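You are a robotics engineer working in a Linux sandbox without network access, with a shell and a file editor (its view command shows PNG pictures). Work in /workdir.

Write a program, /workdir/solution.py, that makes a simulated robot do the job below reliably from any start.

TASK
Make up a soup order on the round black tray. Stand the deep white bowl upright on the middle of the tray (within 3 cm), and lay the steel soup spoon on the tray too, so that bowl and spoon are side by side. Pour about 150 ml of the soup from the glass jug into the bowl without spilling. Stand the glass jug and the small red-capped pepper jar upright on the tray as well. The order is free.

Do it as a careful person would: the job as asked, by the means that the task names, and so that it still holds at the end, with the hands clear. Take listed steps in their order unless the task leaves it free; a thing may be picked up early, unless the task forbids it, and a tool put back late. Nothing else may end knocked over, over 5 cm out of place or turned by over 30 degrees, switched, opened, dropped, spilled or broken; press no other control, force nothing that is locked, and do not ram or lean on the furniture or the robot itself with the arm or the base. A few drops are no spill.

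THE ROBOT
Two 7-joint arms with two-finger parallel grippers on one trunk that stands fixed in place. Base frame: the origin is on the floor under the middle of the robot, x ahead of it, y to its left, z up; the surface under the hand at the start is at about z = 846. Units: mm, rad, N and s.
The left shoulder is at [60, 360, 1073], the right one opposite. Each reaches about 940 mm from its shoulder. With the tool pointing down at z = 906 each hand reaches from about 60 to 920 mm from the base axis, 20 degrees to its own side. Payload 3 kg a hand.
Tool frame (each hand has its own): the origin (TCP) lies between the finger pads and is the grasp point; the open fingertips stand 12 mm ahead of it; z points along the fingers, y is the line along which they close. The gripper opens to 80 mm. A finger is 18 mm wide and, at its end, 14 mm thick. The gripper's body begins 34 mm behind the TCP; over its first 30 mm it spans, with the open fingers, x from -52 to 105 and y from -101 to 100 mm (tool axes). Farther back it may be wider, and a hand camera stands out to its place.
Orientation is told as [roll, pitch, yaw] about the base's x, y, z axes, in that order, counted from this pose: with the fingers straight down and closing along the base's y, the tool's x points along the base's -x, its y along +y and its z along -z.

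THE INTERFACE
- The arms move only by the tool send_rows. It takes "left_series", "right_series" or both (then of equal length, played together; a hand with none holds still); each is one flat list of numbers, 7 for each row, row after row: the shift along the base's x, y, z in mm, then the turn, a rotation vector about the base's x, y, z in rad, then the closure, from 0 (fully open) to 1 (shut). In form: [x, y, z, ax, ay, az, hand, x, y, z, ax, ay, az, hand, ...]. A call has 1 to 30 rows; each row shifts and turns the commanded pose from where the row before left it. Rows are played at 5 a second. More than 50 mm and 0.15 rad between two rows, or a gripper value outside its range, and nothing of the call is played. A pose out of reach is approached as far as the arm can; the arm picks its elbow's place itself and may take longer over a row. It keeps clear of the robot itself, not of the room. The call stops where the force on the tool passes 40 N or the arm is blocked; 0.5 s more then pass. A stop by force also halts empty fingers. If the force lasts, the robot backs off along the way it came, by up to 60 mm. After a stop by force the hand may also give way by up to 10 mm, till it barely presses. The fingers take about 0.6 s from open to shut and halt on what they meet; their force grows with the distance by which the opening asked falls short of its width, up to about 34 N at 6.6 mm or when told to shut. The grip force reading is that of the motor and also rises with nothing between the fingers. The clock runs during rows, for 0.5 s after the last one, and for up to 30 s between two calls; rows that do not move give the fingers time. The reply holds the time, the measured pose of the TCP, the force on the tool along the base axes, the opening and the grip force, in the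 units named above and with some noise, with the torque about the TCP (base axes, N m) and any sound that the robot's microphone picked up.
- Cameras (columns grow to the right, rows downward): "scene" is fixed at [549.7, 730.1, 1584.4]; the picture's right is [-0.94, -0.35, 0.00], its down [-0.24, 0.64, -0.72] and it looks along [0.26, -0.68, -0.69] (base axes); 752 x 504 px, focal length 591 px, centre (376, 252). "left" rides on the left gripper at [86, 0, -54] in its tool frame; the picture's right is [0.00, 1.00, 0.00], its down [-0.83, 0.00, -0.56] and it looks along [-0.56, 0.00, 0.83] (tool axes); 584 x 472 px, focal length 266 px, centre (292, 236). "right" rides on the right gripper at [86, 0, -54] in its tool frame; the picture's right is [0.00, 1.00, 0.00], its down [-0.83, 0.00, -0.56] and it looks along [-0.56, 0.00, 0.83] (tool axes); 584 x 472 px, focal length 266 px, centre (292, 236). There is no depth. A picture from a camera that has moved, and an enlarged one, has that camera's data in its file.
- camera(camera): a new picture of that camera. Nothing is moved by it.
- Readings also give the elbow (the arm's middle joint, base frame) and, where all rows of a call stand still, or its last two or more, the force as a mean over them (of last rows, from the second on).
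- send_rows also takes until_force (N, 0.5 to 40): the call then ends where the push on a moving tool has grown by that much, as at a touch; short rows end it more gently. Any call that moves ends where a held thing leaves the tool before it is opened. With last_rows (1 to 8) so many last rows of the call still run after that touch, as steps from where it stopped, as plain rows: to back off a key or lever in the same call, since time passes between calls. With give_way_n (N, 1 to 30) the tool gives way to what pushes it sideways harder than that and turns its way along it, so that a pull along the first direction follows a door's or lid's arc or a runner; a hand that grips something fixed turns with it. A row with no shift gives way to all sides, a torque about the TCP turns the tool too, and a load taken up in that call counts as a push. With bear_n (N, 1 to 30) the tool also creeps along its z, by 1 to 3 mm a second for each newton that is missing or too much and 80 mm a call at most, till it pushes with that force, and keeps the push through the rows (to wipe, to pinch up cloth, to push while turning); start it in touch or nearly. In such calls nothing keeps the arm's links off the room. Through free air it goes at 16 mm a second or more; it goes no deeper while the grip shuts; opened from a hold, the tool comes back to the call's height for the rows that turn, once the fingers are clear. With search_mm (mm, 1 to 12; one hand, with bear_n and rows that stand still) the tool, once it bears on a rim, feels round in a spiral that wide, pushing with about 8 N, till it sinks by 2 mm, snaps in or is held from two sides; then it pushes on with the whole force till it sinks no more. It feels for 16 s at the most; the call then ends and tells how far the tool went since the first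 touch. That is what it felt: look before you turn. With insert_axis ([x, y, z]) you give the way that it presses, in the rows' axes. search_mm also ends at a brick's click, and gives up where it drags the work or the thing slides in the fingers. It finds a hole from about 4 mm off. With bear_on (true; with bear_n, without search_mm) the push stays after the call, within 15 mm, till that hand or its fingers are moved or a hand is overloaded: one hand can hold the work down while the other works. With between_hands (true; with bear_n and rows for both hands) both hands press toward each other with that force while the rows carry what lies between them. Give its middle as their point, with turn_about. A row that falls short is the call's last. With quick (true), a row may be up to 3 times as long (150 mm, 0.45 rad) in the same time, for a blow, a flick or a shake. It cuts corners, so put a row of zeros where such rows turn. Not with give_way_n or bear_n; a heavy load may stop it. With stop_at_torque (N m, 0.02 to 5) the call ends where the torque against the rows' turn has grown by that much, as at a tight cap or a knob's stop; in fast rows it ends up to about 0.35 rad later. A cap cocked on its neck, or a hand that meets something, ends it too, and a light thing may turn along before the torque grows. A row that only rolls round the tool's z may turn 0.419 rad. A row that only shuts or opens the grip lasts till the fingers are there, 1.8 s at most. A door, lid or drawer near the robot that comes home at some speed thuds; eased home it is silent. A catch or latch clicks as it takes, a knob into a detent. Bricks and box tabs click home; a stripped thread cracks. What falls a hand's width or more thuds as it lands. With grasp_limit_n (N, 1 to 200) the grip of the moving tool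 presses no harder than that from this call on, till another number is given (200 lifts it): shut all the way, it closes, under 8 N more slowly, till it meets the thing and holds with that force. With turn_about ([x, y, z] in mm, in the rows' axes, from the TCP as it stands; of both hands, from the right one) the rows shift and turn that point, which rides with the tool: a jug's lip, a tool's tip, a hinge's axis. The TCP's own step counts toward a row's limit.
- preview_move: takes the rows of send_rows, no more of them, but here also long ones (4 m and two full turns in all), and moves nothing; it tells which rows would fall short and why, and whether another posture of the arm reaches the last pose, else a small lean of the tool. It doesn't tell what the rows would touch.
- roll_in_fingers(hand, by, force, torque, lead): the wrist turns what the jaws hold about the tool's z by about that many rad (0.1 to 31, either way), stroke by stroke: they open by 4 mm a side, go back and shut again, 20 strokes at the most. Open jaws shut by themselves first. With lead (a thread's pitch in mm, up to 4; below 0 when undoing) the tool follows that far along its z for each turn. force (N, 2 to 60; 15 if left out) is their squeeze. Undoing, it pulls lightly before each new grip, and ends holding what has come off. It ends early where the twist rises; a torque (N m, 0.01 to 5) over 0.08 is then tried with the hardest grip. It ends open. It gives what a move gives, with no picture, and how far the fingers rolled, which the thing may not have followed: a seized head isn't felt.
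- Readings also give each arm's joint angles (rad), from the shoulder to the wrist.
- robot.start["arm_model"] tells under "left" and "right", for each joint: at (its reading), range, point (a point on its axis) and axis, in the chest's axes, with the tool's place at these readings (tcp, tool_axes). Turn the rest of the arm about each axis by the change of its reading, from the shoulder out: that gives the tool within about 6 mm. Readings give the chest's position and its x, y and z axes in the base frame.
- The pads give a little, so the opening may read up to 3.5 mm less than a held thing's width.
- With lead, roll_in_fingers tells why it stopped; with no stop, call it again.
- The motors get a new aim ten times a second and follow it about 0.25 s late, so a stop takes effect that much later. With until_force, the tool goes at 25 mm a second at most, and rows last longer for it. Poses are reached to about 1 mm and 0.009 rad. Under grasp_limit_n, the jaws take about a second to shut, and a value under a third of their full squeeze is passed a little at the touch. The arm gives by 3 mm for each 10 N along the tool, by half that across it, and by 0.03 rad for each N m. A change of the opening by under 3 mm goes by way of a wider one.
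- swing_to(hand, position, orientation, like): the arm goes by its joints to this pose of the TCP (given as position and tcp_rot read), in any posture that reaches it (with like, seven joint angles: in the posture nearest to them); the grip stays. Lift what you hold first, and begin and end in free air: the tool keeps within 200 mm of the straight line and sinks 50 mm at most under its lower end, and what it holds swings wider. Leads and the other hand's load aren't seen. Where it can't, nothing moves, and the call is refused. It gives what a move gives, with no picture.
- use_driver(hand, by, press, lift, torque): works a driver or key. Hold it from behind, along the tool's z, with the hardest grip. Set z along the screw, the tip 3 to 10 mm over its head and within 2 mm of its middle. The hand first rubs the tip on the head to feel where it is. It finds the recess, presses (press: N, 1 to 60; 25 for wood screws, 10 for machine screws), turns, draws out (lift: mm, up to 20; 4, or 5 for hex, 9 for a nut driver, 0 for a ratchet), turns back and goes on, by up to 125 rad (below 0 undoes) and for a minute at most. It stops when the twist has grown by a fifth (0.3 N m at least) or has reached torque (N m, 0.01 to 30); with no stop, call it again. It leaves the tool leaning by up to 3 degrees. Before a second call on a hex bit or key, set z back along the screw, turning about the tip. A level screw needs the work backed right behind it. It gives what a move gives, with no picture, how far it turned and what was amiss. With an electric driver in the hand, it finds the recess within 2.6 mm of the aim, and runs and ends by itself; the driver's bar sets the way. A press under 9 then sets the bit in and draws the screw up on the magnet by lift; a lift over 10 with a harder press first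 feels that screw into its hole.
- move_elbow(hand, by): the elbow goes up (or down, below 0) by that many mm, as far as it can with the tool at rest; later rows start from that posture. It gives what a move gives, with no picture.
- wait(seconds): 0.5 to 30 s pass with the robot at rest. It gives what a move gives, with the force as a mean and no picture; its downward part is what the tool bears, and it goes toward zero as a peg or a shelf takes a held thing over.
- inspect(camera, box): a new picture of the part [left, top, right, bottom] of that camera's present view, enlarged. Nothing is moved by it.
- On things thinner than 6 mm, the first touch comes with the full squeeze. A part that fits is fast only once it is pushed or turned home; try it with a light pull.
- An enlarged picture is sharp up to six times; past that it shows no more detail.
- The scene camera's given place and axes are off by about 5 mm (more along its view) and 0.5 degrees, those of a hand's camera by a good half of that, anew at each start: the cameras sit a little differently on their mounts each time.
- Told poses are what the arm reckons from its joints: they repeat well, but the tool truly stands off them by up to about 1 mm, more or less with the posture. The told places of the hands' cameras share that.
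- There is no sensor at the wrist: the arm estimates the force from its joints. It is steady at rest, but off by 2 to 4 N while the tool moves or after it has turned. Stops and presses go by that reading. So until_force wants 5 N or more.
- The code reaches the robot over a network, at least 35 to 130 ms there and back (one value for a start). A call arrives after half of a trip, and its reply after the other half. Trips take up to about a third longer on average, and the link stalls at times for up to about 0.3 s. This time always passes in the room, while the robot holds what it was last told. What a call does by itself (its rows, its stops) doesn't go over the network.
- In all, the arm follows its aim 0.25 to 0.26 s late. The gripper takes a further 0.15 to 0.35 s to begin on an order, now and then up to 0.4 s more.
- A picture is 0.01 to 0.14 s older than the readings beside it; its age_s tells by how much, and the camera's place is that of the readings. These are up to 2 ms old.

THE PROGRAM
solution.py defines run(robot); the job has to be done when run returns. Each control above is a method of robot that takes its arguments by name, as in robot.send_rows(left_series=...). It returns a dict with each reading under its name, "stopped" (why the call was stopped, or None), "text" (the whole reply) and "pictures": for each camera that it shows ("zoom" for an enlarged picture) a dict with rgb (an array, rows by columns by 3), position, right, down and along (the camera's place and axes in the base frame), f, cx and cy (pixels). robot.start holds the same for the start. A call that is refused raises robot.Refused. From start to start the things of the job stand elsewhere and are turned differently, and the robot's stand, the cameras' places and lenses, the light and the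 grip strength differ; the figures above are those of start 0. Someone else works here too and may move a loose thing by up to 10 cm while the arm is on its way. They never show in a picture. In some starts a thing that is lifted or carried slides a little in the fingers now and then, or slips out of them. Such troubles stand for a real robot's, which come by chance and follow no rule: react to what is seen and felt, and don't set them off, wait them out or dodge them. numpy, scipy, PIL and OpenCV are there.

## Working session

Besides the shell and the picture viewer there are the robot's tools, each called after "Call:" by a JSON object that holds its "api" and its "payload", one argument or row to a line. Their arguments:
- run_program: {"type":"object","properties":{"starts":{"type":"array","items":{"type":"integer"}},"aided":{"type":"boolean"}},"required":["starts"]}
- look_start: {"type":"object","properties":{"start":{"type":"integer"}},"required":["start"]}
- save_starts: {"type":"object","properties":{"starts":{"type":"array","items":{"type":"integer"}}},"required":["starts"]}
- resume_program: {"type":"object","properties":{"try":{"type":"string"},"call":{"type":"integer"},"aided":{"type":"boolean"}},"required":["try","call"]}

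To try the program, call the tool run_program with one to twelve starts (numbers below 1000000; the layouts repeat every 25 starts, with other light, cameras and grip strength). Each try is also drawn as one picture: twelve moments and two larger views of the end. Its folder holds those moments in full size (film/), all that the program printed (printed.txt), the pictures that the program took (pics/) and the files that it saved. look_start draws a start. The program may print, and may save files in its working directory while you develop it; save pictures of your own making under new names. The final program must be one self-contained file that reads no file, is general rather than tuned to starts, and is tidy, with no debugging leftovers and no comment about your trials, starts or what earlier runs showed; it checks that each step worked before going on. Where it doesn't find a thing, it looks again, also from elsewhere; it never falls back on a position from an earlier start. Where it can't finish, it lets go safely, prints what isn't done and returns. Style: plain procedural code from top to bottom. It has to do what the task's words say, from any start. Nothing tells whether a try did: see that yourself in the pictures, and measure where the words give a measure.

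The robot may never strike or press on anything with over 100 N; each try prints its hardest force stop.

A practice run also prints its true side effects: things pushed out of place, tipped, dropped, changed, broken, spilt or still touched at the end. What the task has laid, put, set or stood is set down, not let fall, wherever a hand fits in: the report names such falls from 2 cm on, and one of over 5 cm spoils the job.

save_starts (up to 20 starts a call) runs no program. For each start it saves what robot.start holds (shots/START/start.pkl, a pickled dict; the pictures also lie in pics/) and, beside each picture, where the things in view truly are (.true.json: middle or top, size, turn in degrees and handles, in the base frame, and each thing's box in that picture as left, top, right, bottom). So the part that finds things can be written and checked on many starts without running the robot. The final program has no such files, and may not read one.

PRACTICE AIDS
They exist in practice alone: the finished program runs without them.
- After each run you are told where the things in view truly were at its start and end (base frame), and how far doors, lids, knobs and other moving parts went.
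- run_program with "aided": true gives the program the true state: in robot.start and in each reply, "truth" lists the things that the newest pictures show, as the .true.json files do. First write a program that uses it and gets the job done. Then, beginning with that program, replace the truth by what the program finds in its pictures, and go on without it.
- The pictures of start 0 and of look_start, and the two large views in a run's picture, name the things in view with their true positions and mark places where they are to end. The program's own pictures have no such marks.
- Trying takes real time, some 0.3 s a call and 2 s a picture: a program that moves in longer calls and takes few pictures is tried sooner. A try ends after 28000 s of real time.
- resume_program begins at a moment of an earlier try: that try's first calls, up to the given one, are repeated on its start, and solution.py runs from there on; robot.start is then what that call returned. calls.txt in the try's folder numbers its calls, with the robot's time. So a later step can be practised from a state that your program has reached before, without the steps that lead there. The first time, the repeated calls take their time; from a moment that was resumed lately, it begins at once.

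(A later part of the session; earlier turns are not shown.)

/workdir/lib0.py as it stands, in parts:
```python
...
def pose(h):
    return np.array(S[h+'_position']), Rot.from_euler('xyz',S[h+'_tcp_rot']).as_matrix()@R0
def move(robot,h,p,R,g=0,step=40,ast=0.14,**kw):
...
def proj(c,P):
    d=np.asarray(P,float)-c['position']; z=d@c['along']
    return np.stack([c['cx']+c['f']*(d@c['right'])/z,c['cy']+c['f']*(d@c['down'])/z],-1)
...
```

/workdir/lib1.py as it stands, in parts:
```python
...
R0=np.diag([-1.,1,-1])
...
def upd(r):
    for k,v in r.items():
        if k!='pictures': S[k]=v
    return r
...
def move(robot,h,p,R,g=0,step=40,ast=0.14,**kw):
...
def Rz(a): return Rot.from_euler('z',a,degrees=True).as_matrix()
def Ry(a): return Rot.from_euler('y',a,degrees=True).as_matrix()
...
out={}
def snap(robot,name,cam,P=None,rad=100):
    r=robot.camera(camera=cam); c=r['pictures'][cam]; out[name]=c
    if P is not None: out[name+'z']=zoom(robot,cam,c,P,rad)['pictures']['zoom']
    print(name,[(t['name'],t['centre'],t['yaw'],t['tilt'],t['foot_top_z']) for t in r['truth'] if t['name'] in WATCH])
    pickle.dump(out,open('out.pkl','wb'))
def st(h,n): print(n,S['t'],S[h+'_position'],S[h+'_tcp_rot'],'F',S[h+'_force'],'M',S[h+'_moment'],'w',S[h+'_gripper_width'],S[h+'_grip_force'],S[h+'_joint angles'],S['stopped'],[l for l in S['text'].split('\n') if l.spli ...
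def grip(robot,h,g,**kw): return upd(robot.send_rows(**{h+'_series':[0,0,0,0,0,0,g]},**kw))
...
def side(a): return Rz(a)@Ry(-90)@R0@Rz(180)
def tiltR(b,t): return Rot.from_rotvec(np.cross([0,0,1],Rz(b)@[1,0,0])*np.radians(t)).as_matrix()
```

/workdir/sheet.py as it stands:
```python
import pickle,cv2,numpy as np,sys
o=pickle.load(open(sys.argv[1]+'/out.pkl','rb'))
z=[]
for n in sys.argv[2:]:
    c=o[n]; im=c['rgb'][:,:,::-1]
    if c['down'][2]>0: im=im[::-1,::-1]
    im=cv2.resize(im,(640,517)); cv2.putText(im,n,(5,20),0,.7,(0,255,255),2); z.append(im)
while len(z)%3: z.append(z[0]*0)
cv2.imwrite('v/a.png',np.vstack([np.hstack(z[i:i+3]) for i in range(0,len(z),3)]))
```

Call:
{"api": "resume_program", "payload": {
  "try": "005_start11",
  "call": 59,
  "aided": true
}}

```text
start 11: the program ran to its end; ended at 142 s after 31 calls; force stops 0; side effects: glass jug is still touched; picture: runs/006_start11/film.png
truly, at the start (base frame, mm): deep bowl middle [855.0, 4.0, 883.0], turned -90.0 degrees; round serving tray middle [670.0, -255.0, 859.0], turned -90.0 degrees; soup spoon middle [650.0, 35.0, 858.0], turned -90.0 degrees; small glass jug middle [581.0, 234.0, 924.0], turned -84.0 degrees; spice jar middle [938.0, 169.0, 917.0], turned -139.0 degrees; sandwich press switch middle [699.0, 290.0, 878.0], turned to -7.0 degrees (shut -7.0, open 7.0); oblong plate middle [972.0, -249.0, 1053.0], turned -89.0 degrees; oblong plate middle [973.0, -247.0, 1042.0], turned -89.0 degrees; oblong plate middle [973.0, -250.0, 1032.0], turned -89.0 degrees; sandwich press plate middle [813.0, 400.0, 943.0], turned to -0.0 degrees (shut 0.0, open 100.0); oblong plate middle [973.0, -247.0, 1021.0], turned -91.0 degrees; side plate middle [971.0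, 301.0, 1388.0], turned -90.0 degrees; side plate middle [969.0, 299.0, 1397.0], turned -90.0 degrees; oblong plate middle [970.0, -248.0, 1010.0], turned -91.0 degrees; side plate middle [970.0, 299.0, 1406.0], turned -90.0 degrees; oblong plate middle [974.0, -247.0, 1000.0], turned -91.0 degrees
truly, at the end (base frame, mm): deep bowl middle [659.0, -257.0, 891.0], turned -88.0 degrees; round serving tray middle [670.0, -255.0, 859.0], turned -90.0 degrees; soup spoon middle [650.0, 35.0, 858.0], turned -90.0 degrees; small glass jug middle [611.0, 137.0, 995.0], turned 61.0 degrees; spice jar middle [938.0, 169.0, 917.0], turned -139.0 degrees; sandwich press switch middle [699.0, 290.0, 878.0], turned to -7.0 degrees (shut -7.0, open 7.0); sandwich press plate middle [813.0, 400.0, 943.0], turned to -0.0 degrees (shut 0.0, open 100.0); sandwich press middle [836.0, 400.0, 884.0], turned -90.0 degrees; toaster browning dial middle [672.0, 770.0, 888.0], turned to 100.0 degrees (shut 0.0, open 250.0)
truly, parts that move: sandwich press switch turns from -7 (shut) to 7 (open) degrees: -7 at the start, -7 to -7 on the way, -7 at the end; sandwich press plate turns from 0 (shut) to 100 (open) degrees: -0 at the start, -0 to -0 on the way, -0 at the end; fridge counter cutlery drawer slides from 0 (shut) to 344 (open) mm: 0 at the start, 0 to 0 on the way, 0 at the end; toaster browning dial turns from 0 (shut) to 250 (open) degrees: 100 at the start, 100 to 100 on the way, 100 at the end
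9.6 0.0 [-0.218, -0.089, -0.127, 2.162, 0.707, 1.285, -2.025] None []
pre 90.7 [561.0, 53.2, 1019.4] [-0.78, 1.571, -2.872] F [-2.5, -1.6, 2.7] M [-0.31, 0.0, -0.15] w 80.0 0.1 [0.11, 0.264, 0.483, 2.257, 2.555, 0.946, 0.236] None []
pre 91.7 [570.7, 70.0, 959.2] [-1.038, 1.571, -3.13] F [-3.4, -1.3, 3.2] M [-0.32, 0.08, -0.27] w 80.0 0.0 [0.141, 0.452, 0.459, 2.178, 2.559, 1.0, 0.122] None []
at 94.0 [600.9, 121.6, 958.8] [-0.611, 1.571, -2.71] F [-2.9, -1.8, 3.8] M [-0.39, 0.16, -0.25] w 80.0 0.1 [0.218, 0.581, 0.457, 1.965, 2.592, 0.892, 0.099] None []
s0 [('small glass jug', [608.0, 134.0, 924.0], 60.0, 0, [850.0, 998.0])]
s0r [('small glass jug', [608.0, 134.0, 924.0], 60.0, 0, [850.0, 998.0])]
grip 96.6 [600.8, 122.2, 959.0] [-0.527, 1.571, -2.627] F [-2.0, -2.6, 3.9] M [-0.33, 0.19, -0.17] w 63.2 20.9 [0.218, 0.581, 0.459, 1.965, 2.594, 0.89, 0.098] None []
s1r [('small glass jug', [608.0, 134.0, 924.0], 60.0, 0, [850.0, 998.0])]
lift 99.0 [600.9, 122.3, 1028.3] [-0.625, 1.568, -2.716] F [-4.2, -0.5, -3.9] M [-0.24, 0.2, -0.45] w 63.2 21.0 [0.201, 0.442, 0.492, 1.97, 2.578, 0.789, 0.199] None []
s2 [('small glass jug', [608.0, 134.0, 994.0], 60.0, 0, [920.0, 1068.0])]
tilt-90 102.2 [601.1, 122.2, 1029.8] [-1.569, 0.7, 2.618] F [-2.3, -3.3, -1.0] M [-0.54, 0.13, 0.02] w 63.2 21.1 [0.054, 0.483, 0.654, 1.962, 2.571, 0.752, 0.998] None []
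t-90 [('small glass jug', [584.0, 148.0, 1007.0], 60.0, 50, [927.0, 1088.0])]
u-90 [('small glass jug', [608.0, 135.0, 994.0], 60.0, 0, [919.0, 1068.0])]
tilt-60 112.4 [601.7, 121.3, 1029.6] [-1.045, 0.712, -3.142] F [-1.9, -1.8, -2.9] M [-0.26, -0.13, -0.12] w 63.2 20.6 [0.044, 0.494, 0.759, 1.836, 1.902, 0.291, 1.508] None []
t-60 [('small glass jug', [582.0, 136.0, 1001.0], 62.0, 44, [907.0, 1095.0])]
u-60 [('small glass jug', [608.0, 136.0, 995.0], 60.0, 6, [915.0, 1074.0])]
tilt-45 122.6 [601.2, 122.9, 1029.4] [-0.771, 0.709, -2.871] F [-2.0, -1.5, -3.0] M [-0.12, -0.27, -0.21] w 63.2 20.1 [0.108, 0.471, 0.716, 1.864, 1.351, 0.216, 1.951] None []
t-45 [('small glass jug', [581.0, 130.0, 997.0], 65.0, 43, [898.0, 1097.0])]
u-45 [('small glass jug', [610.0, 135.0, 994.0], 60.0, 5, [915.0, 1073.0])]
tilt0 134.6 [600.3, 121.5, 1028.6] [0.005, 0.703, -2.089] F [-1.1, -2.1, -4.1] M [0.11, -0.19, -0.03] w 62.8 19.2 [1.477, 0.525, -0.834, 1.838, 1.283, 0.522, 1.906] None []
t0 [('small glass jug', [594.0, 109.0, 994.0], 60.0, 41, [903.0, 1085.0])]
u0 [('small glass jug', [611.0, 137.0, 995.0], 61.0, 9, [913.0, 1076.0])]
```

```bash
cd /workdir; cat >> lib1.py <<'E'
def jug(robot):
    t=[t for t in robot.camera(camera='left')['truth'] if t['name']=='small glass jug'][0]
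    return np.array(t['centre'])-11*(Rz(t['yaw'])@[1,0,0])-[0,0,74]
E
cat lib1.py > solution.py; cat >> solution.py <<'E'
def run(robot):
    upd(robot.start)
    J=np.array([602.5,124.5,850.])
    move(robot,'left',[560,420,1100],Rz(-80)@Ry(-40)@R0,0); st('left','L')
    R=side(60); u=R[:,2]; G=J+[0,0,109]-3*u
    move(robot,'right',G-80*u+[0,0,60],R)
    move(robot,'right',G-60*u,R)
    for h,back in ((112,3),(114,3),(117,3),(124,3),(114,0),(117,-1)):
        print('H',h,back)
        J=jug(robot); G=J+[0,0,h]-back*u
        move(robot,'right',G,R,step=8)
        grip(robot,'right',1); st('right','grip')
        G=G+[0,0,70]
        move(robot,'right',G,R,1,step=10)
        psi=-50
        move(robot,'right',G,tiltR(60+psi,55)@R,1,ast=.07)
        upd(robot.wait(seconds=5))
        snap(robot,f't{h}','left')
        move(robot,'right',G,R,1,ast=.07)
        snap(robot,f'u{h}','left')
        move(robot,'right',G-[0,0,70],R,1,step=8)
        grip(robot,'right',0)
        move(robot,'right',G-[0,0,70]-10*u,R,0,step=8)
E
```

```text
(no output)
```

Call:
{"api": "resume_program", "payload": {
  "try": "005_start11",
  "call": 59,
  "aided": true
}}

```text
start 11: the program ran to its end; ended at 230 s after 75 calls; force stops 0; side effects: none; picture: runs/007_start11/film.png
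truly, at the start (base frame, mm): deep bowl middle [855.0, 4.0, 883.0], turned -90.0 degrees; round serving tray middle [670.0, -255.0, 859.0], turned -90.0 degrees; soup spoon middle [650.0, 35.0, 858.0], turned -90.0 degrees; small glass jug middle [581.0, 234.0, 924.0], turned -84.0 degrees; spice jar middle [938.0, 169.0, 917.0], turned -139.0 degrees; sandwich press switch middle [699.0, 290.0, 878.0], turned to -7.0 degrees (shut -7.0, open 7.0); oblong plate middle [972.0, -249.0, 1053.0], turned -89.0 degrees; oblong plate middle [973.0, -247.0, 1042.0], turned -89.0 degrees; oblong plate middle [973.0, -250.0, 1032.0], turned -89.0 degrees; sandwich press plate middle [813.0, 400.0, 943.0], turned to -0.0 degrees (shut 0.0, open 100.0); oblong plate middle [973.0, -247.0, 1021.0], turned -91.0 degrees; side plate middle [971.0, 301.0, 1388.0], turned -90.0 degrees; side plate middle [969.0, 299.0, 1397.0], turned -90.0 degrees; oblong plate middle [970.0, -248.0, 1010.0], turned -91.0 degrees; side plate middle [970.0, 299.0, 1406.0], turned -90.0 degrees; oblong plate middle [974.0, -247.0, 1000.0], turned -91.0 degrees
truly, at the end (base frame, mm): deep bowl middle [659.0, -257.0, 891.0], turned -88.0 degrees; round serving tray middle [670.0, -255.0, 859.0], turned -90.0 degrees; soup spoon middle [658.0, 27.0, 858.0], turned -97.0 degrees; small glass jug middle [642.0, 169.0, 924.0], turned 40.0 degrees; spice jar middle [938.0, 169.0, 917.0], turned -139.0 degrees; sandwich press switch middle [699.0, 290.0, 878.0], turned to -7.0 degrees (shut -7.0, open 7.0); sandwich press plate middle [813.0, 400.0, 943.0], turned to -0.0 degrees (shut 0.0, open 100.0); sandwich press middle [836.0, 400.0, 884.0], turned -90.0 degrees; toaster browning dial middle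 [672.0, 770.0, 888.0], turned to 100.0 degrees (shut 0.0, open 250.0); fridge counter cutlery drawer middle [689.0, -208.0, 728.0], slid to 0.0 (shut 0.0, open 344.0)
truly, parts that move: sandwich press switch turns from -7 (shut) to 7 (open) degrees: -7 at the start, -7 to -7 on the way, -7 at the end; sandwich press plate turns from 0 (shut) to 100 (open) degrees: -0 at the start, -0 to -0 on the way, -0 at the end; fridge counter cutlery drawer slides from 0 (shut) to 344 (open) mm: 0 at the start, 0 to 0 on the way, 0 at the end; toaster browning dial turns from 0 (shut) to 250 (open) degrees: 100 at the start, 100 to 100 on the way, 100 at the end
L 88.9 [561.0, 419.9, 1099.5] [0.007, -0.695, -1.4] F [-2.5, 2.0, -2.5] M [-0.18, -0.08, 0.18] w 79.6 0.0 [-0.218, -0.089, -0.127, 2.162, 0.707, 1.285, -2.025] None []
H 112 3
grip 96.5 [601.0, 122.1, 961.1] [-0.52, 1.569, -2.62] F [-2.5, -1.7, 4.1] M [-0.38, 0.19, -0.2] w 62.4 20.9 [0.218, 0.576, 0.459, 1.965, 2.592, 0.887, 0.101] None []
t112 [('small glass jug', [577.0, 131.0, 1003.0], 67.0, 49, [906.0, 1101.0])]
u112 [('small glass jug', [610.0, 136.0, 997.0], 60.0, 8, [916.0, 1078.0])]
H 114 3
grip 119.6 [608.9, 134.2, 964.3] [1.987, 1.564, -0.107] F [-2.4, -1.0, 2.9] M [-0.5, 0.0, -0.25] w 62.4 21.2 [0.195, 0.618, 0.503, 1.908, 2.578, 0.852, 0.08] None []
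t114 [('small glass jug', [587.0, 151.0, 1000.0], 58.0, 45, [903.0, 1097.0])]
u114 [('small glass jug', [617.0, 149.0, 995.0], 57.0, 4, [917.0, 1073.0])]
H 117 3
grip 141.7 [616.2, 130.3, 967.1] [1.313, 1.569, -0.784] F [-4.1, -0.8, 3.4] M [-0.43, 0.13, -0.37] w 62.4 21.4 [0.511, 0.553, 0.145, 1.916, 2.62, 0.929, 0.246] None []
t117 [('small glass jug', [596.0, 149.0, 997.0], 52.0, 41, [898.0, 1095.0])]
u117 [('small glass jug', [629.0, 145.0, 995.0], 50.0, 4, [917.0, 1072.0])]
H 124 3
grip 163.6 [618.2, 133.8, 974.1] [-1.433, 1.567, 2.752] F [-1.9, -2.0, 2.0] M [-0.26, 0.15, -0.1] w 64.0 21.7 [0.756, 0.543, -0.115, 1.915, 2.667, 0.963, 0.353] None []
t124 [('small glass jug', [611.0, 164.0, 996.0], 35.0, 32, [905.0, 1086.0])]
u124 [('small glass jug', [631.0, 150.0, 995.0], 42.0, 3, [917.0, 1073.0])]
H 114 0
grip 186.2 [619.3, 141.0, 964.2] [-0.916, 1.569, -3.009] F [-4.3, -0.8, 3.5] M [-0.49, 0.26, -0.22] w 58.9 21.1 [0.723, 0.574, -0.07, 1.887, 2.662, 0.958, 0.333] None []
t114 [('small glass jug', [597.0, 146.0, 999.0], 46.0, 47, [899.0, 1099.0])]
u114 [('small glass jug', [634.0, 153.0, 995.0], 38.0, 10, [911.0, 1079.0])]
H 117 -1
grip 210.5 [633.7, 158.1, 966.8] [-0.319, 1.569, -2.417] F [-3.1, -1.2, 2.3] M [-0.31, 0.01, -0.22] w 58.5 21.3 [-0.07, 0.888, 0.881, 1.716, 2.489, 0.623, -0.14] None []
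t117 [('small glass jug', [613.0, 167.0, 999.0], 42.0, 42, [898.0, 1099.0])]
u117 [('small glass jug', [647.0, 170.0, 996.0], 38.0, 8, [914.0, 1079.0])]
```

```bash
cd /workdir; cat runs/007_start11/printed.txt | cut -c1-150
```

```text
L 88.9 [561.0, 419.9, 1099.5] [0.007, -0.695, -1.4] F [-2.5, 2.0, -2.5] M [-0.18, -0.08, 0.18] w 79.6 0.0 [-0.218, -0.089, -0.127, 2.162, 0.707, 1.285
H 112 3
grip 96.5 [601.0, 122.1, 961.1] [-0.52, 1.569, -2.62] F [-2.5, -1.7, 4.1] M [-0.38, 0.19, -0.2] w 62.4 20.9 [0.218, 0.576, 0.459, 1.965, 2.592, 0.887,
t112 [('small glass jug', [577.0, 131.0, 1003.0], 67.0, 49, [906.0, 1101.0])]
u112 [('small glass jug', [610.0, 136.0, 997.0], 60.0, 8, [916.0, 1078.0])]
H 114 3
grip 119.6 [608.9, 134.2, 964.3] [1.987, 1.564, -0.107] F [-2.4, -1.0, 2.9] M [-0.5, 0.0, -0.25] w 62.4 21.2 [0.195, 0.618, 0.503, 1.908, 2.578, 0.852
t114 [('small glass jug', [587.0, 151.0, 1000.0], 58.0, 45, [903.0, 1097.0])]
u114 [('small glass jug', [617.0, 149.0, 995.0], 57.0, 4, [917.0, 1073.0])]
H 117 3
grip 141.7 [616.2, 130.3, 967.1] [1.313, 1.569, -0.784] F [-4.1, -0.8, 3.4] M [-0.43, 0.13, -0.37] w 62.4 21.4 [0.511, 0.553, 0.145, 1.916, 2.62, 0.92
t117 [('small glass jug', [596.0, 149.0, 997.0], 52.0, 41, [898.0, 1095.0])]
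u117 [('small glass jug', [629.0, 145.0, 995.0], 50.0, 4, [917.0, 1072.0])]
H 124 3
grip 163.6 [618.2, 133.8, 974.1] [-1.433, 1.567, 2.752] F [-1.9, -2.0, 2.0] M [-0.26, 0.15, -0.1] w 64.0 21.7 [0.756, 0.543, -0.115, 1.915, 2.667, 0.9
t124 [('small glass jug', [611.0, 164.0, 996.0], 35.0, 32, [905.0, 1086.0])]
u124 [('small glass jug', [631.0, 150.0, 995.0], 42.0, 3, [917.0, 1073.0])]
H 114 0
grip 186.2 [619.3, 141.0, 964.2] [-0.916, 1.569, -3.009] F [-4.3, -0.8, 3.5] M [-0.49, 0.26, -0.22] w 58.9 21.1 [0.723, 0.574, -0.07, 1.887, 2.662, 0.
t114 [('small glass jug', [597.0, 146.0, 999.0], 46.0, 47, [899.0, 1099.0])]
u114 [('small glass jug', [634.0, 153.0, 995.0], 38.0, 10, [911.0, 1079.0])]
H 117 -1
grip 210.5 [633.7, 158.1, 966.8] [-0.319, 1.569, -2.417] F [-3.1, -1.2, 2.3] M [-0.31, 0.01, -0.22] w 58.5 21.3 [-0.07, 0.888, 0.881, 1.716, 2.489, 0.
t117 [('small glass jug', [613.0, 167.0, 999.0], 42.0, 42, [898.0, 1099.0])]
u117 [('small glass jug', [647.0, 170.0, 996.0], 38.0, 8, [914.0, 1079.0])]
```

```bash
cd /workdir; cat > vol.py <<'E'
import numpy as np
Z=np.arange(8,148,.25)+.125; r=np.interp(Z,[0,10,48,109,148],[33,36.5,39,27.3,30.7])
def kept(t):
    t=np.radians(t); s=np.clip((30.7-(148-Z)/np.tan(t))/r,-1,1)
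    return (r*r*(np.arccos(s)-s*np.sqrt(1-s*s))).sum()*.25/1000
def level(h): return (np.pi*r*r*(Z<h)).sum()*.25/1000
if __name__=='__main__':
    print([(t,round(kept(t))) for t in range(58,92,2)]); print([(h,round(level(h))) for h in (25,30,31,35,60,64.5,66)])
E
python3 vol.py
cat lib1.py > solution.py; cat >> solution.py <<'E'
def run(robot):
    upd(robot.start)
    J=np.array([602.5,124.5,850.]); B=np.array([659,-257,858.])
    move(robot,'left',[560,420,1100],Rz(-80)@Ry(-40)@R0,0); st('left','L')
    R=side(60); u=R[:,2]; G=J+[0,0,111]-2*u
    move(robot,'right',G-80*u+[0,0,60],R)
    move(robot,'right',G-60*u,R)
    move(robot,'right',G,R,step=8)
    grip(robot,'right',1); st('right','grip')
    move(robot,'right',G+[0,0,80],R,1,step=10)
    b=-30; d=Rz(b)@[1,0,0]; lip=2*u+[0,0,37]+33.7*d
    def at(t):
        M=tiltR(b,t); p=B-20*d-M@lip; p[2]=924+115
        return p,M@R
    move(robot,'right',*at(0),1,step=20); st('right','over')
    move(robot,'left',[640,60,960],Rz(-90)@Ry(-56)@R0,0); st('left','L')
    snap(robot,'p0','left',at(0)[0]-[0,0,60],70)
    move(robot,'right',*at(30),1,ast=.07);move(robot,'right',*at(60),1,ast=.07)
    for t in (64,66,68,70,72,74,76,78,80):
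        move(robot,'right',*at(t),1,ast=.009); st('right',f'a{t}')
        snap(robot,f'p{t}','left')
        upd(robot.wait(seconds=3)); st('right',f'w{t}')
        snap(robot,f'q{t}','right')
    snap(robot,'pe','left',at(0)[0]-[0,0,60],170)
    move(robot,'right',*at(60),1,ast=.07);move(robot,'right',*at(0),1,ast=.07)
    snap(robot,'p1','left',at(0)[0]-[0,0,60],70); snap(robot,'s','scene')
E
```

```text
[(58, 350), (60, 334), (62, 315), (64, 294), (66, 270), (68, 245), (70, 220), (72, 195), (74, 170), (76, 145), (78, 122), (80, 100), (82, 78), (84, 59), (86, 41), (88, 26), (90, 13)]
[(25, 73), (30, 95), (31, 99), (35, 118), (60, 232), (64.5, 251), (66, 257)]
```

Call:
{"api": "resume_program", "payload": {
  "try": "005_start11",
  "call": 59,
  "aided": true
}}

```text
start 11: the program ran to its end; ended at 163 s after 55 calls; force stops 0; side effects: glass jug is still touched; picture: runs/008_start11/film.png
truly, at the start (base frame, mm): deep bowl middle [855.0, 4.0, 883.0], turned -90.0 degrees; round serving tray middle [670.0, -255.0, 859.0], turned -90.0 degrees; soup spoon middle [650.0, 35.0, 858.0], turned -90.0 degrees; small glass jug middle [581.0, 234.0, 924.0], turned -84.0 degrees; spice jar middle [938.0, 169.0, 917.0], turned -139.0 degrees; sandwich press switch middle [699.0, 290.0, 878.0], turned to -7.0 degrees (shut -7.0, open 7.0); oblong plate middle [972.0, -249.0, 1053.0], turned -89.0 degrees; oblong plate middle [973.0, -247.0, 1042.0], turned -89.0 degrees; oblong plate middle [973.0, -250.0, 1032.0], turned -89.0 degrees; sandwich press plate middle [813.0, 400.0, 943.0], turned to -0.0 degrees (shut 0.0, open 100.0); oblong plate middle [973.0, -247.0, 1021.0], turned -91.0 degrees; side plate middle [971.0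, 301.0, 1388.0], turned -90.0 degrees; side plate middle [969.0, 299.0, 1397.0], turned -90.0 degrees; oblong plate middle [970.0, -248.0, 1010.0], turned -91.0 degrees; side plate middle [970.0, 299.0, 1406.0], turned -90.0 degrees; oblong plate middle [974.0, -247.0, 1000.0], turned -91.0 degrees
truly, at the end (base frame, mm): deep bowl middle [659.0, -257.0, 891.0], turned -88.0 degrees; round serving tray middle [670.0, -255.0, 859.0], turned -90.0 degrees; soup spoon middle [650.0, 35.0, 858.0], turned -90.0 degrees; small glass jug middle [619.0, -221.0, 1002.0], turned 60.0 degrees; spice jar middle [938.0, 169.0, 917.0], turned -139.0 degrees; sandwich press switch middle [699.0, 290.0, 878.0], turned to -7.0 degrees (shut -7.0, open 7.0); fridge counter cutlery drawer middle [689.0, -208.0, 728.0], slid to 0.0 (shut 0.0, open 344.0); oblong plate middle [972.0, -249.0, 1053.0], turned -89.0 degrees; oblong plate middle [970.0, -248.0, 1010.0], turned -91.0 degrees; oblong plate middle [973.0, -247.0, 1042.0], turned -89.0 degrees; oblong plate middle [973.0, -247.0, 1021.0], turned -91.0 degrees; oblong plate middle [973.0, -250.0, 1032.0], turned -89.0 degrees; oblong plate middle [974.0, -247.0, 1000.0], turned -91.0 degrees; oblong plate middle [973.0, -248.0, 989.0], turned -91.0 degrees; oblong plate middle [973.0, -248.0, 979.0], turned -91.0 degrees; oblong plate middle [973.0, -249.0, 968.0], turned -90.0 degrees
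truly, parts that move: sandwich press switch turns from -7 (shut) to 7 (open) degrees: -7 at the start, -7 to -7 on the way, -7 at the end; sandwich press plate turns from 0 (shut) to 100 (open) degrees: -0 at the start, -0 to -0 on the way, -0 at the end; fridge counter cutlery drawer slides from 0 (shut) to 344 (open) mm: 0 at the start, 0 to 0 on the way, 0 at the end; toaster browning dial turns from 0 (shut) to 250 (open) degrees: 100 at the start, 100 to 100 on the way, 100 at the end
0, 1028.0], 60.0, 72, [965.0, 1092.0])]
w72 136.4 [600.9, -226.4, 1039.5] [-1.575, 0.312, 2.62] F [-2.0, -1.5, -2.0] M [-0.44, 0.06, -0.06] w 62.4 20.9 [-0.257, 0.091, 0.201, 2.44, 1.953, 1.3, 1.813] None []
q72 [('small glass jug', [577.0, -197.0, 1028.0], 60.0, 72, [965.0, 1092.0])]
a74 137.9 [602.3, -226.2, 1039.0] [-1.568, 0.279, 2.613] F [-1.2, -1.4, -1.8] M [-0.46, 0.09, -0.01] w 62.4 21.1 [-0.255, 0.087, 0.204, 2.44, 1.962, 1.285, 1.847] None []
p74 [('small glass jug', [578.0, -197.0, 1029.0], 60.0, 74, [968.0, 1090.0])]
w74 141.5 [602.2, -226.2, 1038.9] [-1.568, 0.279, 2.613] F [-1.3, -1.1, -1.6] M [-0.48, 0.11, -0.04] w 62.4 21.4 [-0.255, 0.089, 0.204, 2.44, 1.96, 1.286, 1.847] None []
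q74 [('small glass jug', [578.0, -197.0, 1029.0], 60.0, 74, [968.0, 1090.0])]
a76 143.0 [602.3, -226.2, 1039.1] [-1.571, 0.245, 2.623] F [-1.6, -0.6, -0.9] M [-0.4, 0.09, -0.07] w 62.4 20.7 [-0.257, 0.094, 0.202, 2.435, 1.948, 1.297, 1.883] None []
p76 [('small glass jug', [577.0, -197.0, 1030.0], 60.0, 76, [971.0, 1089.0])]
w76 146.7 [602.4, -226.6, 1038.8] [-1.573, 0.242, 2.621] F [-1.6, -1.2, -0.2] M [-0.46, 0.09, -0.05] w 62.4 20.8 [-0.257, 0.096, 0.201, 2.435, 1.95, 1.299, 1.883] None []
q76 [('small glass jug', [577.0, -197.0, 1030.0], 60.0, 76, [971.0, 1089.0])]
a78 148.1 [603.5, -226.9, 1039.5] [-1.566, 0.215, 2.623] F [-1.9, -0.7, 0.0] M [-0.56, 0.04, -0.01] w 62.4 20.7 [-0.257, 0.093, 0.202, 2.431, 1.946, 1.29, 1.918] None []
p78 [('small glass jug', [578.0, -198.0, 1032.0], 60.0, 78, [975.0, 1089.0])]
w78 151.7 [603.5, -226.9, 1039.5] [-1.565, 0.213, 2.623] F [-2.0, -0.9, 0.3] M [-0.56, 0.07, 0.01] w 62.4 21.3 [-0.257, 0.093, 0.202, 2.431, 1.946, 1.29, 1.918] None []
q78 [('small glass jug', [578.0, -198.0, 1032.0], 60.0, 78, [975.0, 1089.0])]
a80 153.4 [603.8, -227.4, 1039.1] [-1.578, 0.171, 2.611] F [-1.2, -1.0, 1.2] M [-0.75, 0.18, 0.06] w 62.4 21.0 [-0.258, 0.096, 0.202, 2.435, 1.962, 1.297, 1.951] None []
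p80 [('small glass jug', [578.0, -197.0, 1033.0], 60.0, 80, [979.0, 1088.0])]
w80 157.0 [603.8, -227.3, 1039.2] [-1.578, 0.171, 2.611] F [-1.3, -1.5, 1.5] M [-0.73, 0.22, 0.06] w 62.4 20.7 [-0.258, 0.096, 0.202, 2.435, 1.962, 1.297, 1.951] None []
q80 [('small glass jug', [578.0, -198.0, 1033.0], 60.0, 80, [979.0, 1088.0])]
pe [('small glass jug', [578.0, -198.0, 1033.0], 60.0, 80, [979.0, 1088.0])]
p1 [('small glass jug', [619.0, -221.0, 1002.0], 60.0, 1, [927.0, 1077.0])]
s [('small glass jug', [619.0, -221.0, 1002.0], 60.0, 0, [927.0, 1077.0])]
```

```bash
cd /workdir; grep -v '^q' runs/008_start11/printed.txt | cut -c1-140 | head -22; python3 sheet.py runs/008_start11 p0z p70 p74 p78 q72 q80 pez p1z s
```

```text
L 88.9 [561.0, 419.9, 1099.5] [0.007, -0.695, -1.4] F [-2.5, 2.0, -2.5] M [-0.18, -0.08, 0.18] w 79.6 0.0 [-0.218, -0.089, -0.127, 2.162, 0.
grip 96.5 [601.9, 123.1, 961.3] [-2.517, 1.571, 1.669] F [-2.2, -2.8, 6.1] M [-0.35, 0.15, -0.16] w 62.4 20.5 [0.218, 0.579, 0.459, 1.96, 2.
over 102.9 [612.3, -231.8, 1039.1] [-0.801, 1.569, -2.892] F [-2.7, 1.0, -1.0] M [-0.53, 0.35, -0.46] w 62.4 21.1 [-0.253, 0.117, 0.187, 2.4
L 105.4 [639.1, 59.3, 960.0] [-0.007, -0.972, -1.569] F [-4.0, 2.3, -2.3] M [-0.36, 0.19, 0.1] w 79.6 0.1 [0.063, 0.419, 0.267, 1.953, 1.201
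p0 [('small glass jug', [619.0, -221.0, 1002.0], 60.0, 0, [927.0, 1076.0])]
a64 112.2 [599.1, -225.4, 1038.8] [-1.573, 0.454, 2.613] F [-1.9, -2.1, -1.3] M [-0.51, 0.01, -0.04] w 62.4 20.7 [-0.255, 0.084, 0.202, 2.45
p64 [('small glass jug', [577.0, -197.0, 1023.0], 60.0, 64, [952.0, 1093.0])]
w64 115.8 [599.2, -225.4, 1038.9] [-1.573, 0.454, 2.613] F [-1.8, -1.9, -1.4] M [-0.48, 0.02, -0.01] w 62.4 20.8 [-0.255, 0.084, 0.202, 2.45
a66 117.2 [599.2, -225.1, 1039.3] [-1.569, 0.422, 2.623] F [-2.2, -1.8, -1.3] M [-0.65, 0.05, -0.06] w 62.4 20.8 [-0.255, 0.084, 0.202, 2.44
p66 [('small glass jug', [576.0, -197.0, 1024.0], 60.0, 66, [955.0, 1093.0])]
w66 120.8 [599.3, -225.0, 1039.3] [-1.569, 0.422, 2.623] F [-2.2, -1.9, -1.5] M [-0.66, 0.0, -0.05] w 62.4 20.8 [-0.255, 0.084, 0.202, 2.445
a68 122.5 [599.5, -225.2, 1038.6] [-1.574, 0.379, 2.613] F [-2.4, -1.4, -1.1] M [-0.5, 0.07, -0.23] w 62.4 20.9 [-0.255, 0.086, 0.202, 2.449
p68 [('small glass jug', [576.0, -197.0, 1025.0], 60.0, 68, [958.0, 1092.0])]
w68 126.1 [599.5, -225.2, 1038.6] [-1.574, 0.379, 2.615] F [-2.6, -1.6, -1.0] M [-0.57, 0.01, -0.27] w 62.4 21.1 [-0.255, 0.086, 0.202, 2.44
a70 127.5 [600.9, -225.4, 1038.3] [-1.566, 0.353, 2.616] F [-2.1, -2.5, -1.6] M [-0.55, 0.05, -0.11] w 62.4 20.9 [-0.253, 0.086, 0.204, 2.44
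p70 [('small glass jug', [577.0, -197.0, 1026.0], 60.0, 70, [960.0, 1091.0])]
w70 131.2 [600.9, -225.4, 1038.4] [-1.567, 0.353, 2.616] F [-2.1, -2.4, -1.5] M [-0.5, 0.05, -0.15] w 62.4 21.1 [-0.253, 0.086, 0.204, 2.443
a72 132.8 [601.0, -226.5, 1039.5] [-1.575, 0.312, 2.62] F [-1.9, -0.9, -2.3] M [-0.45, 0.07, -0.11] w 62.4 20.9 [-0.257, 0.091, 0.201, 2.44,
p72 [('small glass jug', [577.0, -197.0, 1028.0], 60.0, 72, [965.0, 1092.0])]
w72 136.4 [600.9, -226.4, 1039.5] [-1.575, 0.312, 2.62] F [-2.0, -1.5, -2.0] M [-0.44, 0.06, -0.06] w 62.4 20.9 [-0.257, 0.091, 0.201, 2.44,
a74 137.9 [602.3, -226.2, 1039.0] [-1.568, 0.279, 2.613] F [-1.2, -1.4, -1.8] M [-0.46, 0.09, -0.01] w 62.4 21.1 [-0.255, 0.087, 0.204, 2.44
p74 [('small glass jug', [578.0, -197.0, 1029.0], 60.0, 74, [968.0, 1090.0])]
```

View /workdir/v/a.png

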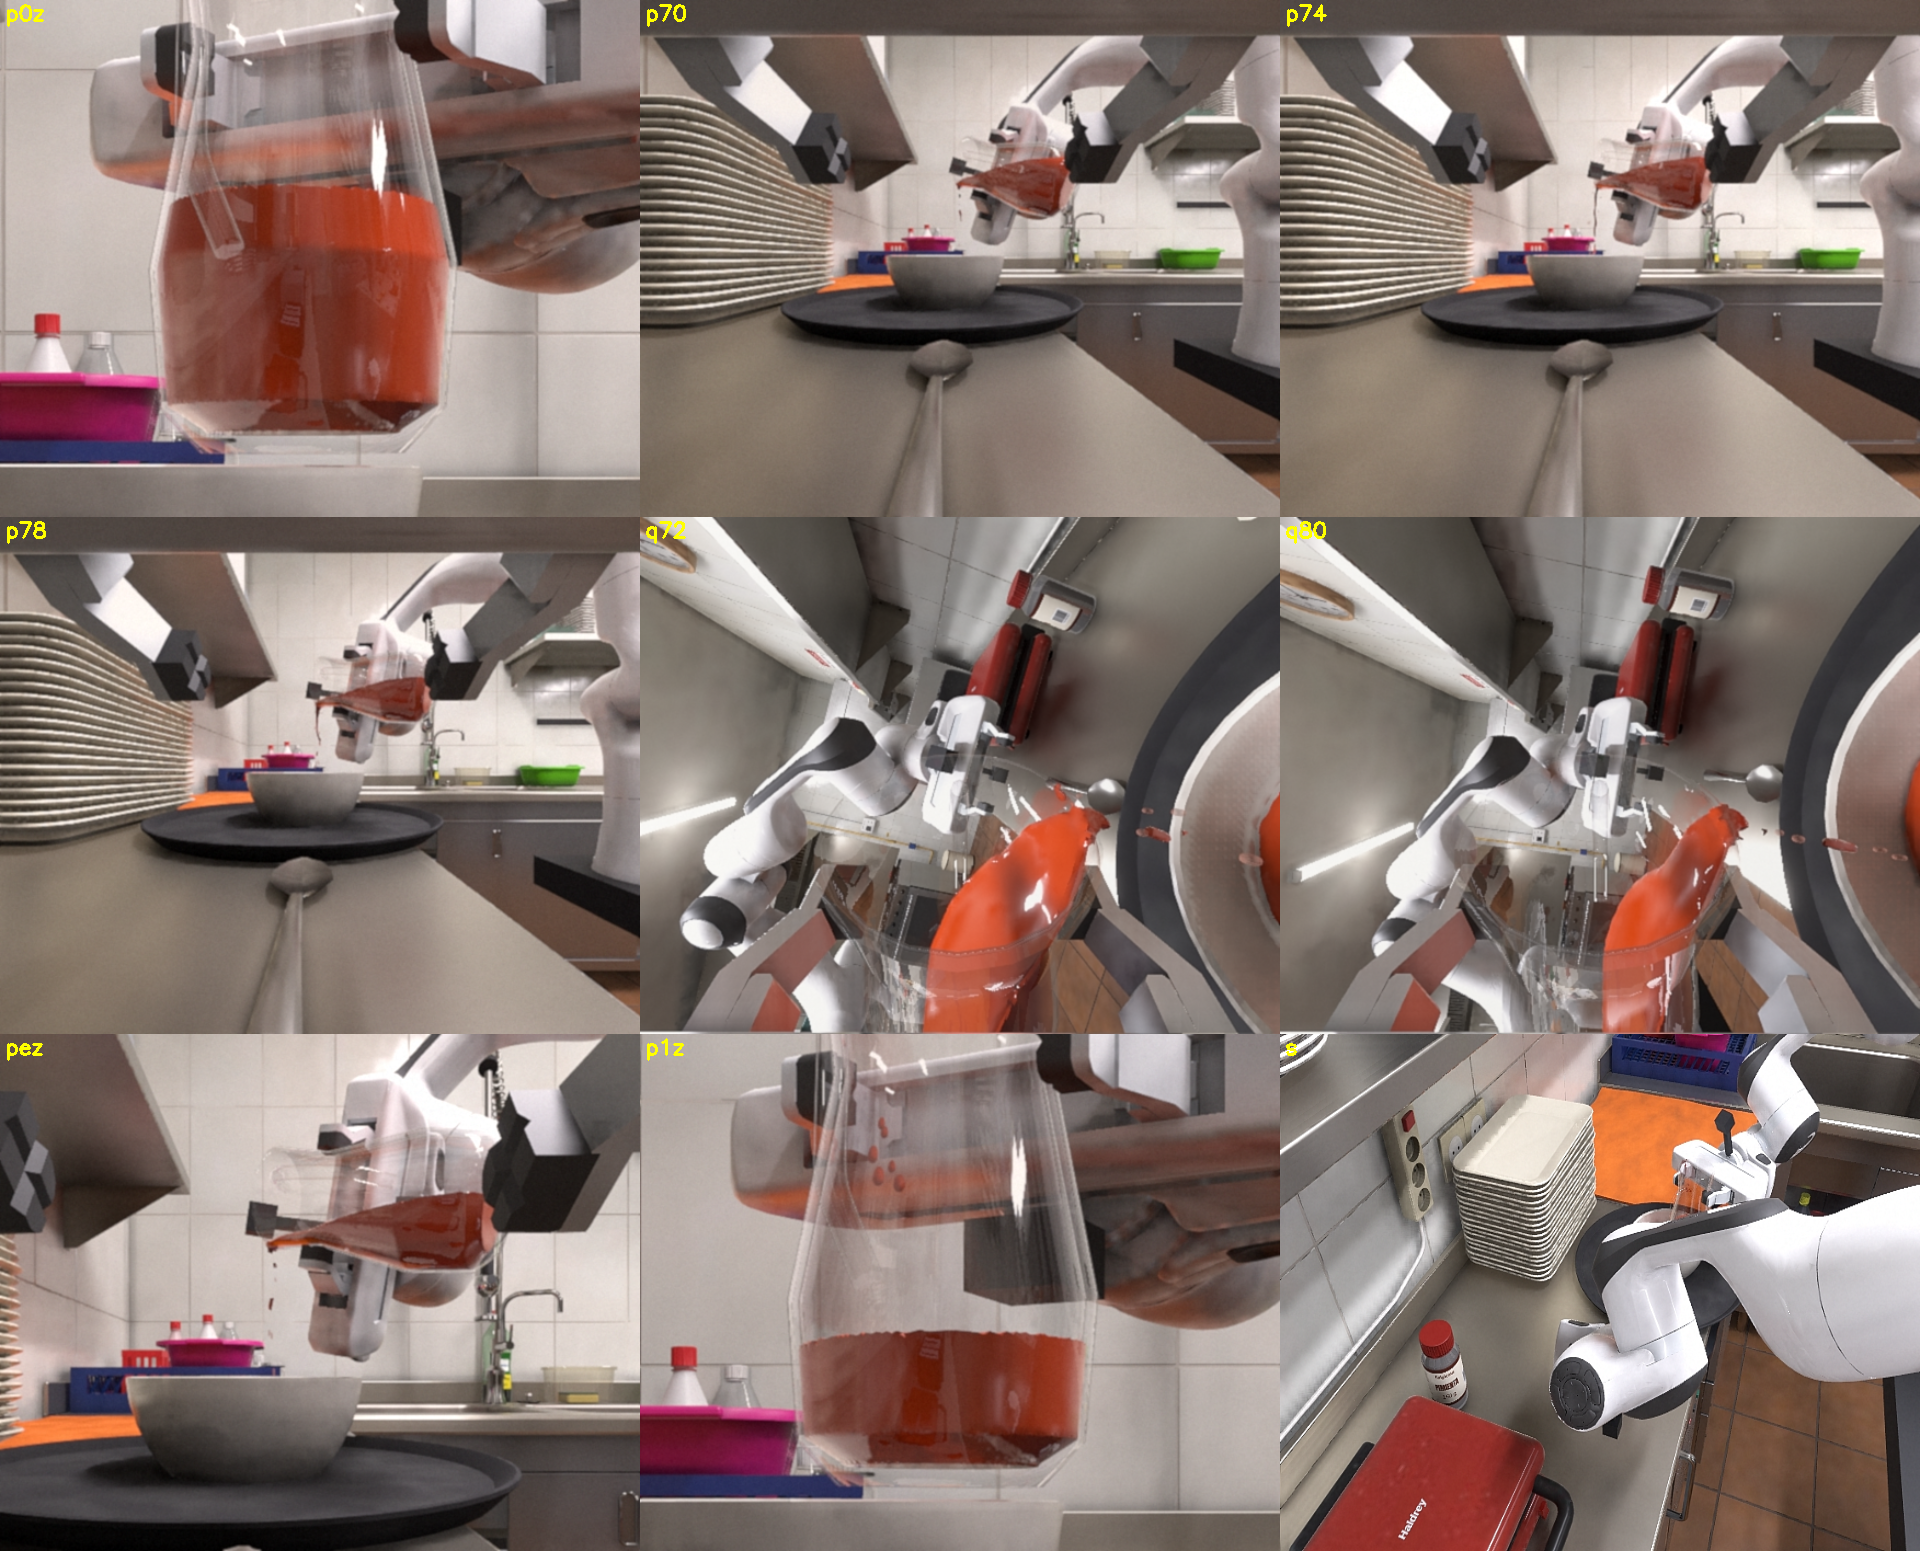

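```bash
cd /workdir; cat > m1.py <<'E'
import pickle,cv2,numpy as np
from lib0 import *
def rect(c,A,W=60,z0=-15,z1=100,k=7):
    d=A-c['position']; d[2]=0; d/=np.linalg.norm(d); s=np.array([d[1],-d[0],0])
    U,V=np.meshgrid(np.arange(-W*k,W*k)/k,np.arange(z1*k,z0*k,-1)/k)
    P=A+U[...,None]*s+V[...,None]*np.array([0,0,1.])
    uv=proj(c,P).astype(np.float32)-0.5
    im=cv2.remap(c['rgb'][:,:,::-1],uv[...,0],uv[...,1],cv2.INTER_CUBIC)
    for z in range(0,z1,10):
        for u in range(-W,W,10): cv2.circle(im,((u+W)*k,(z1-z)*k),1,(255,0,0),-1)
        cv2.putText(im,str(z),(0,(z1-z)*k),0,.5,(0,255,255),1)
    for u in range(-W,W,10): cv2.putText(im,str(u),((u+W)*k-10,im.shape[0]-5),0,.4,(0,255,255),1)
    return im
if __name__=='__main__':
    o=pickle.load(open('runs/008_start11/out.pkl','rb'))
    A=np.array([613.5,-230.5,928])
    a=np.hstack([rect(o[n],A,z1=75) for n in('p0z','p1z')]); print(o['p0z']['position'])
    o=pickle.load(open('runs/004_start11/out.pkl','rb'))
    b=np.hstack([rect(o['bowl0z'],np.array([855,4,850.]),W=100,z1=145,k=4),rect(o['jar0z'],np.array([938,169,850.]),W=40,z1=145,k=4),rect(o['jar0z'],np.array([938,169,850.]),W=70,z1=145,k=4)*0])
    c=rect(o['spz'],np.array([650,35,850.]),W=120,z1=25,z0=-10,k=7)
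    cv2.imwrite('v/a.png',np.vstack([a,b,c]))
E
python3 m1.py
```

```text
[640.5 152.4 919.1]
```

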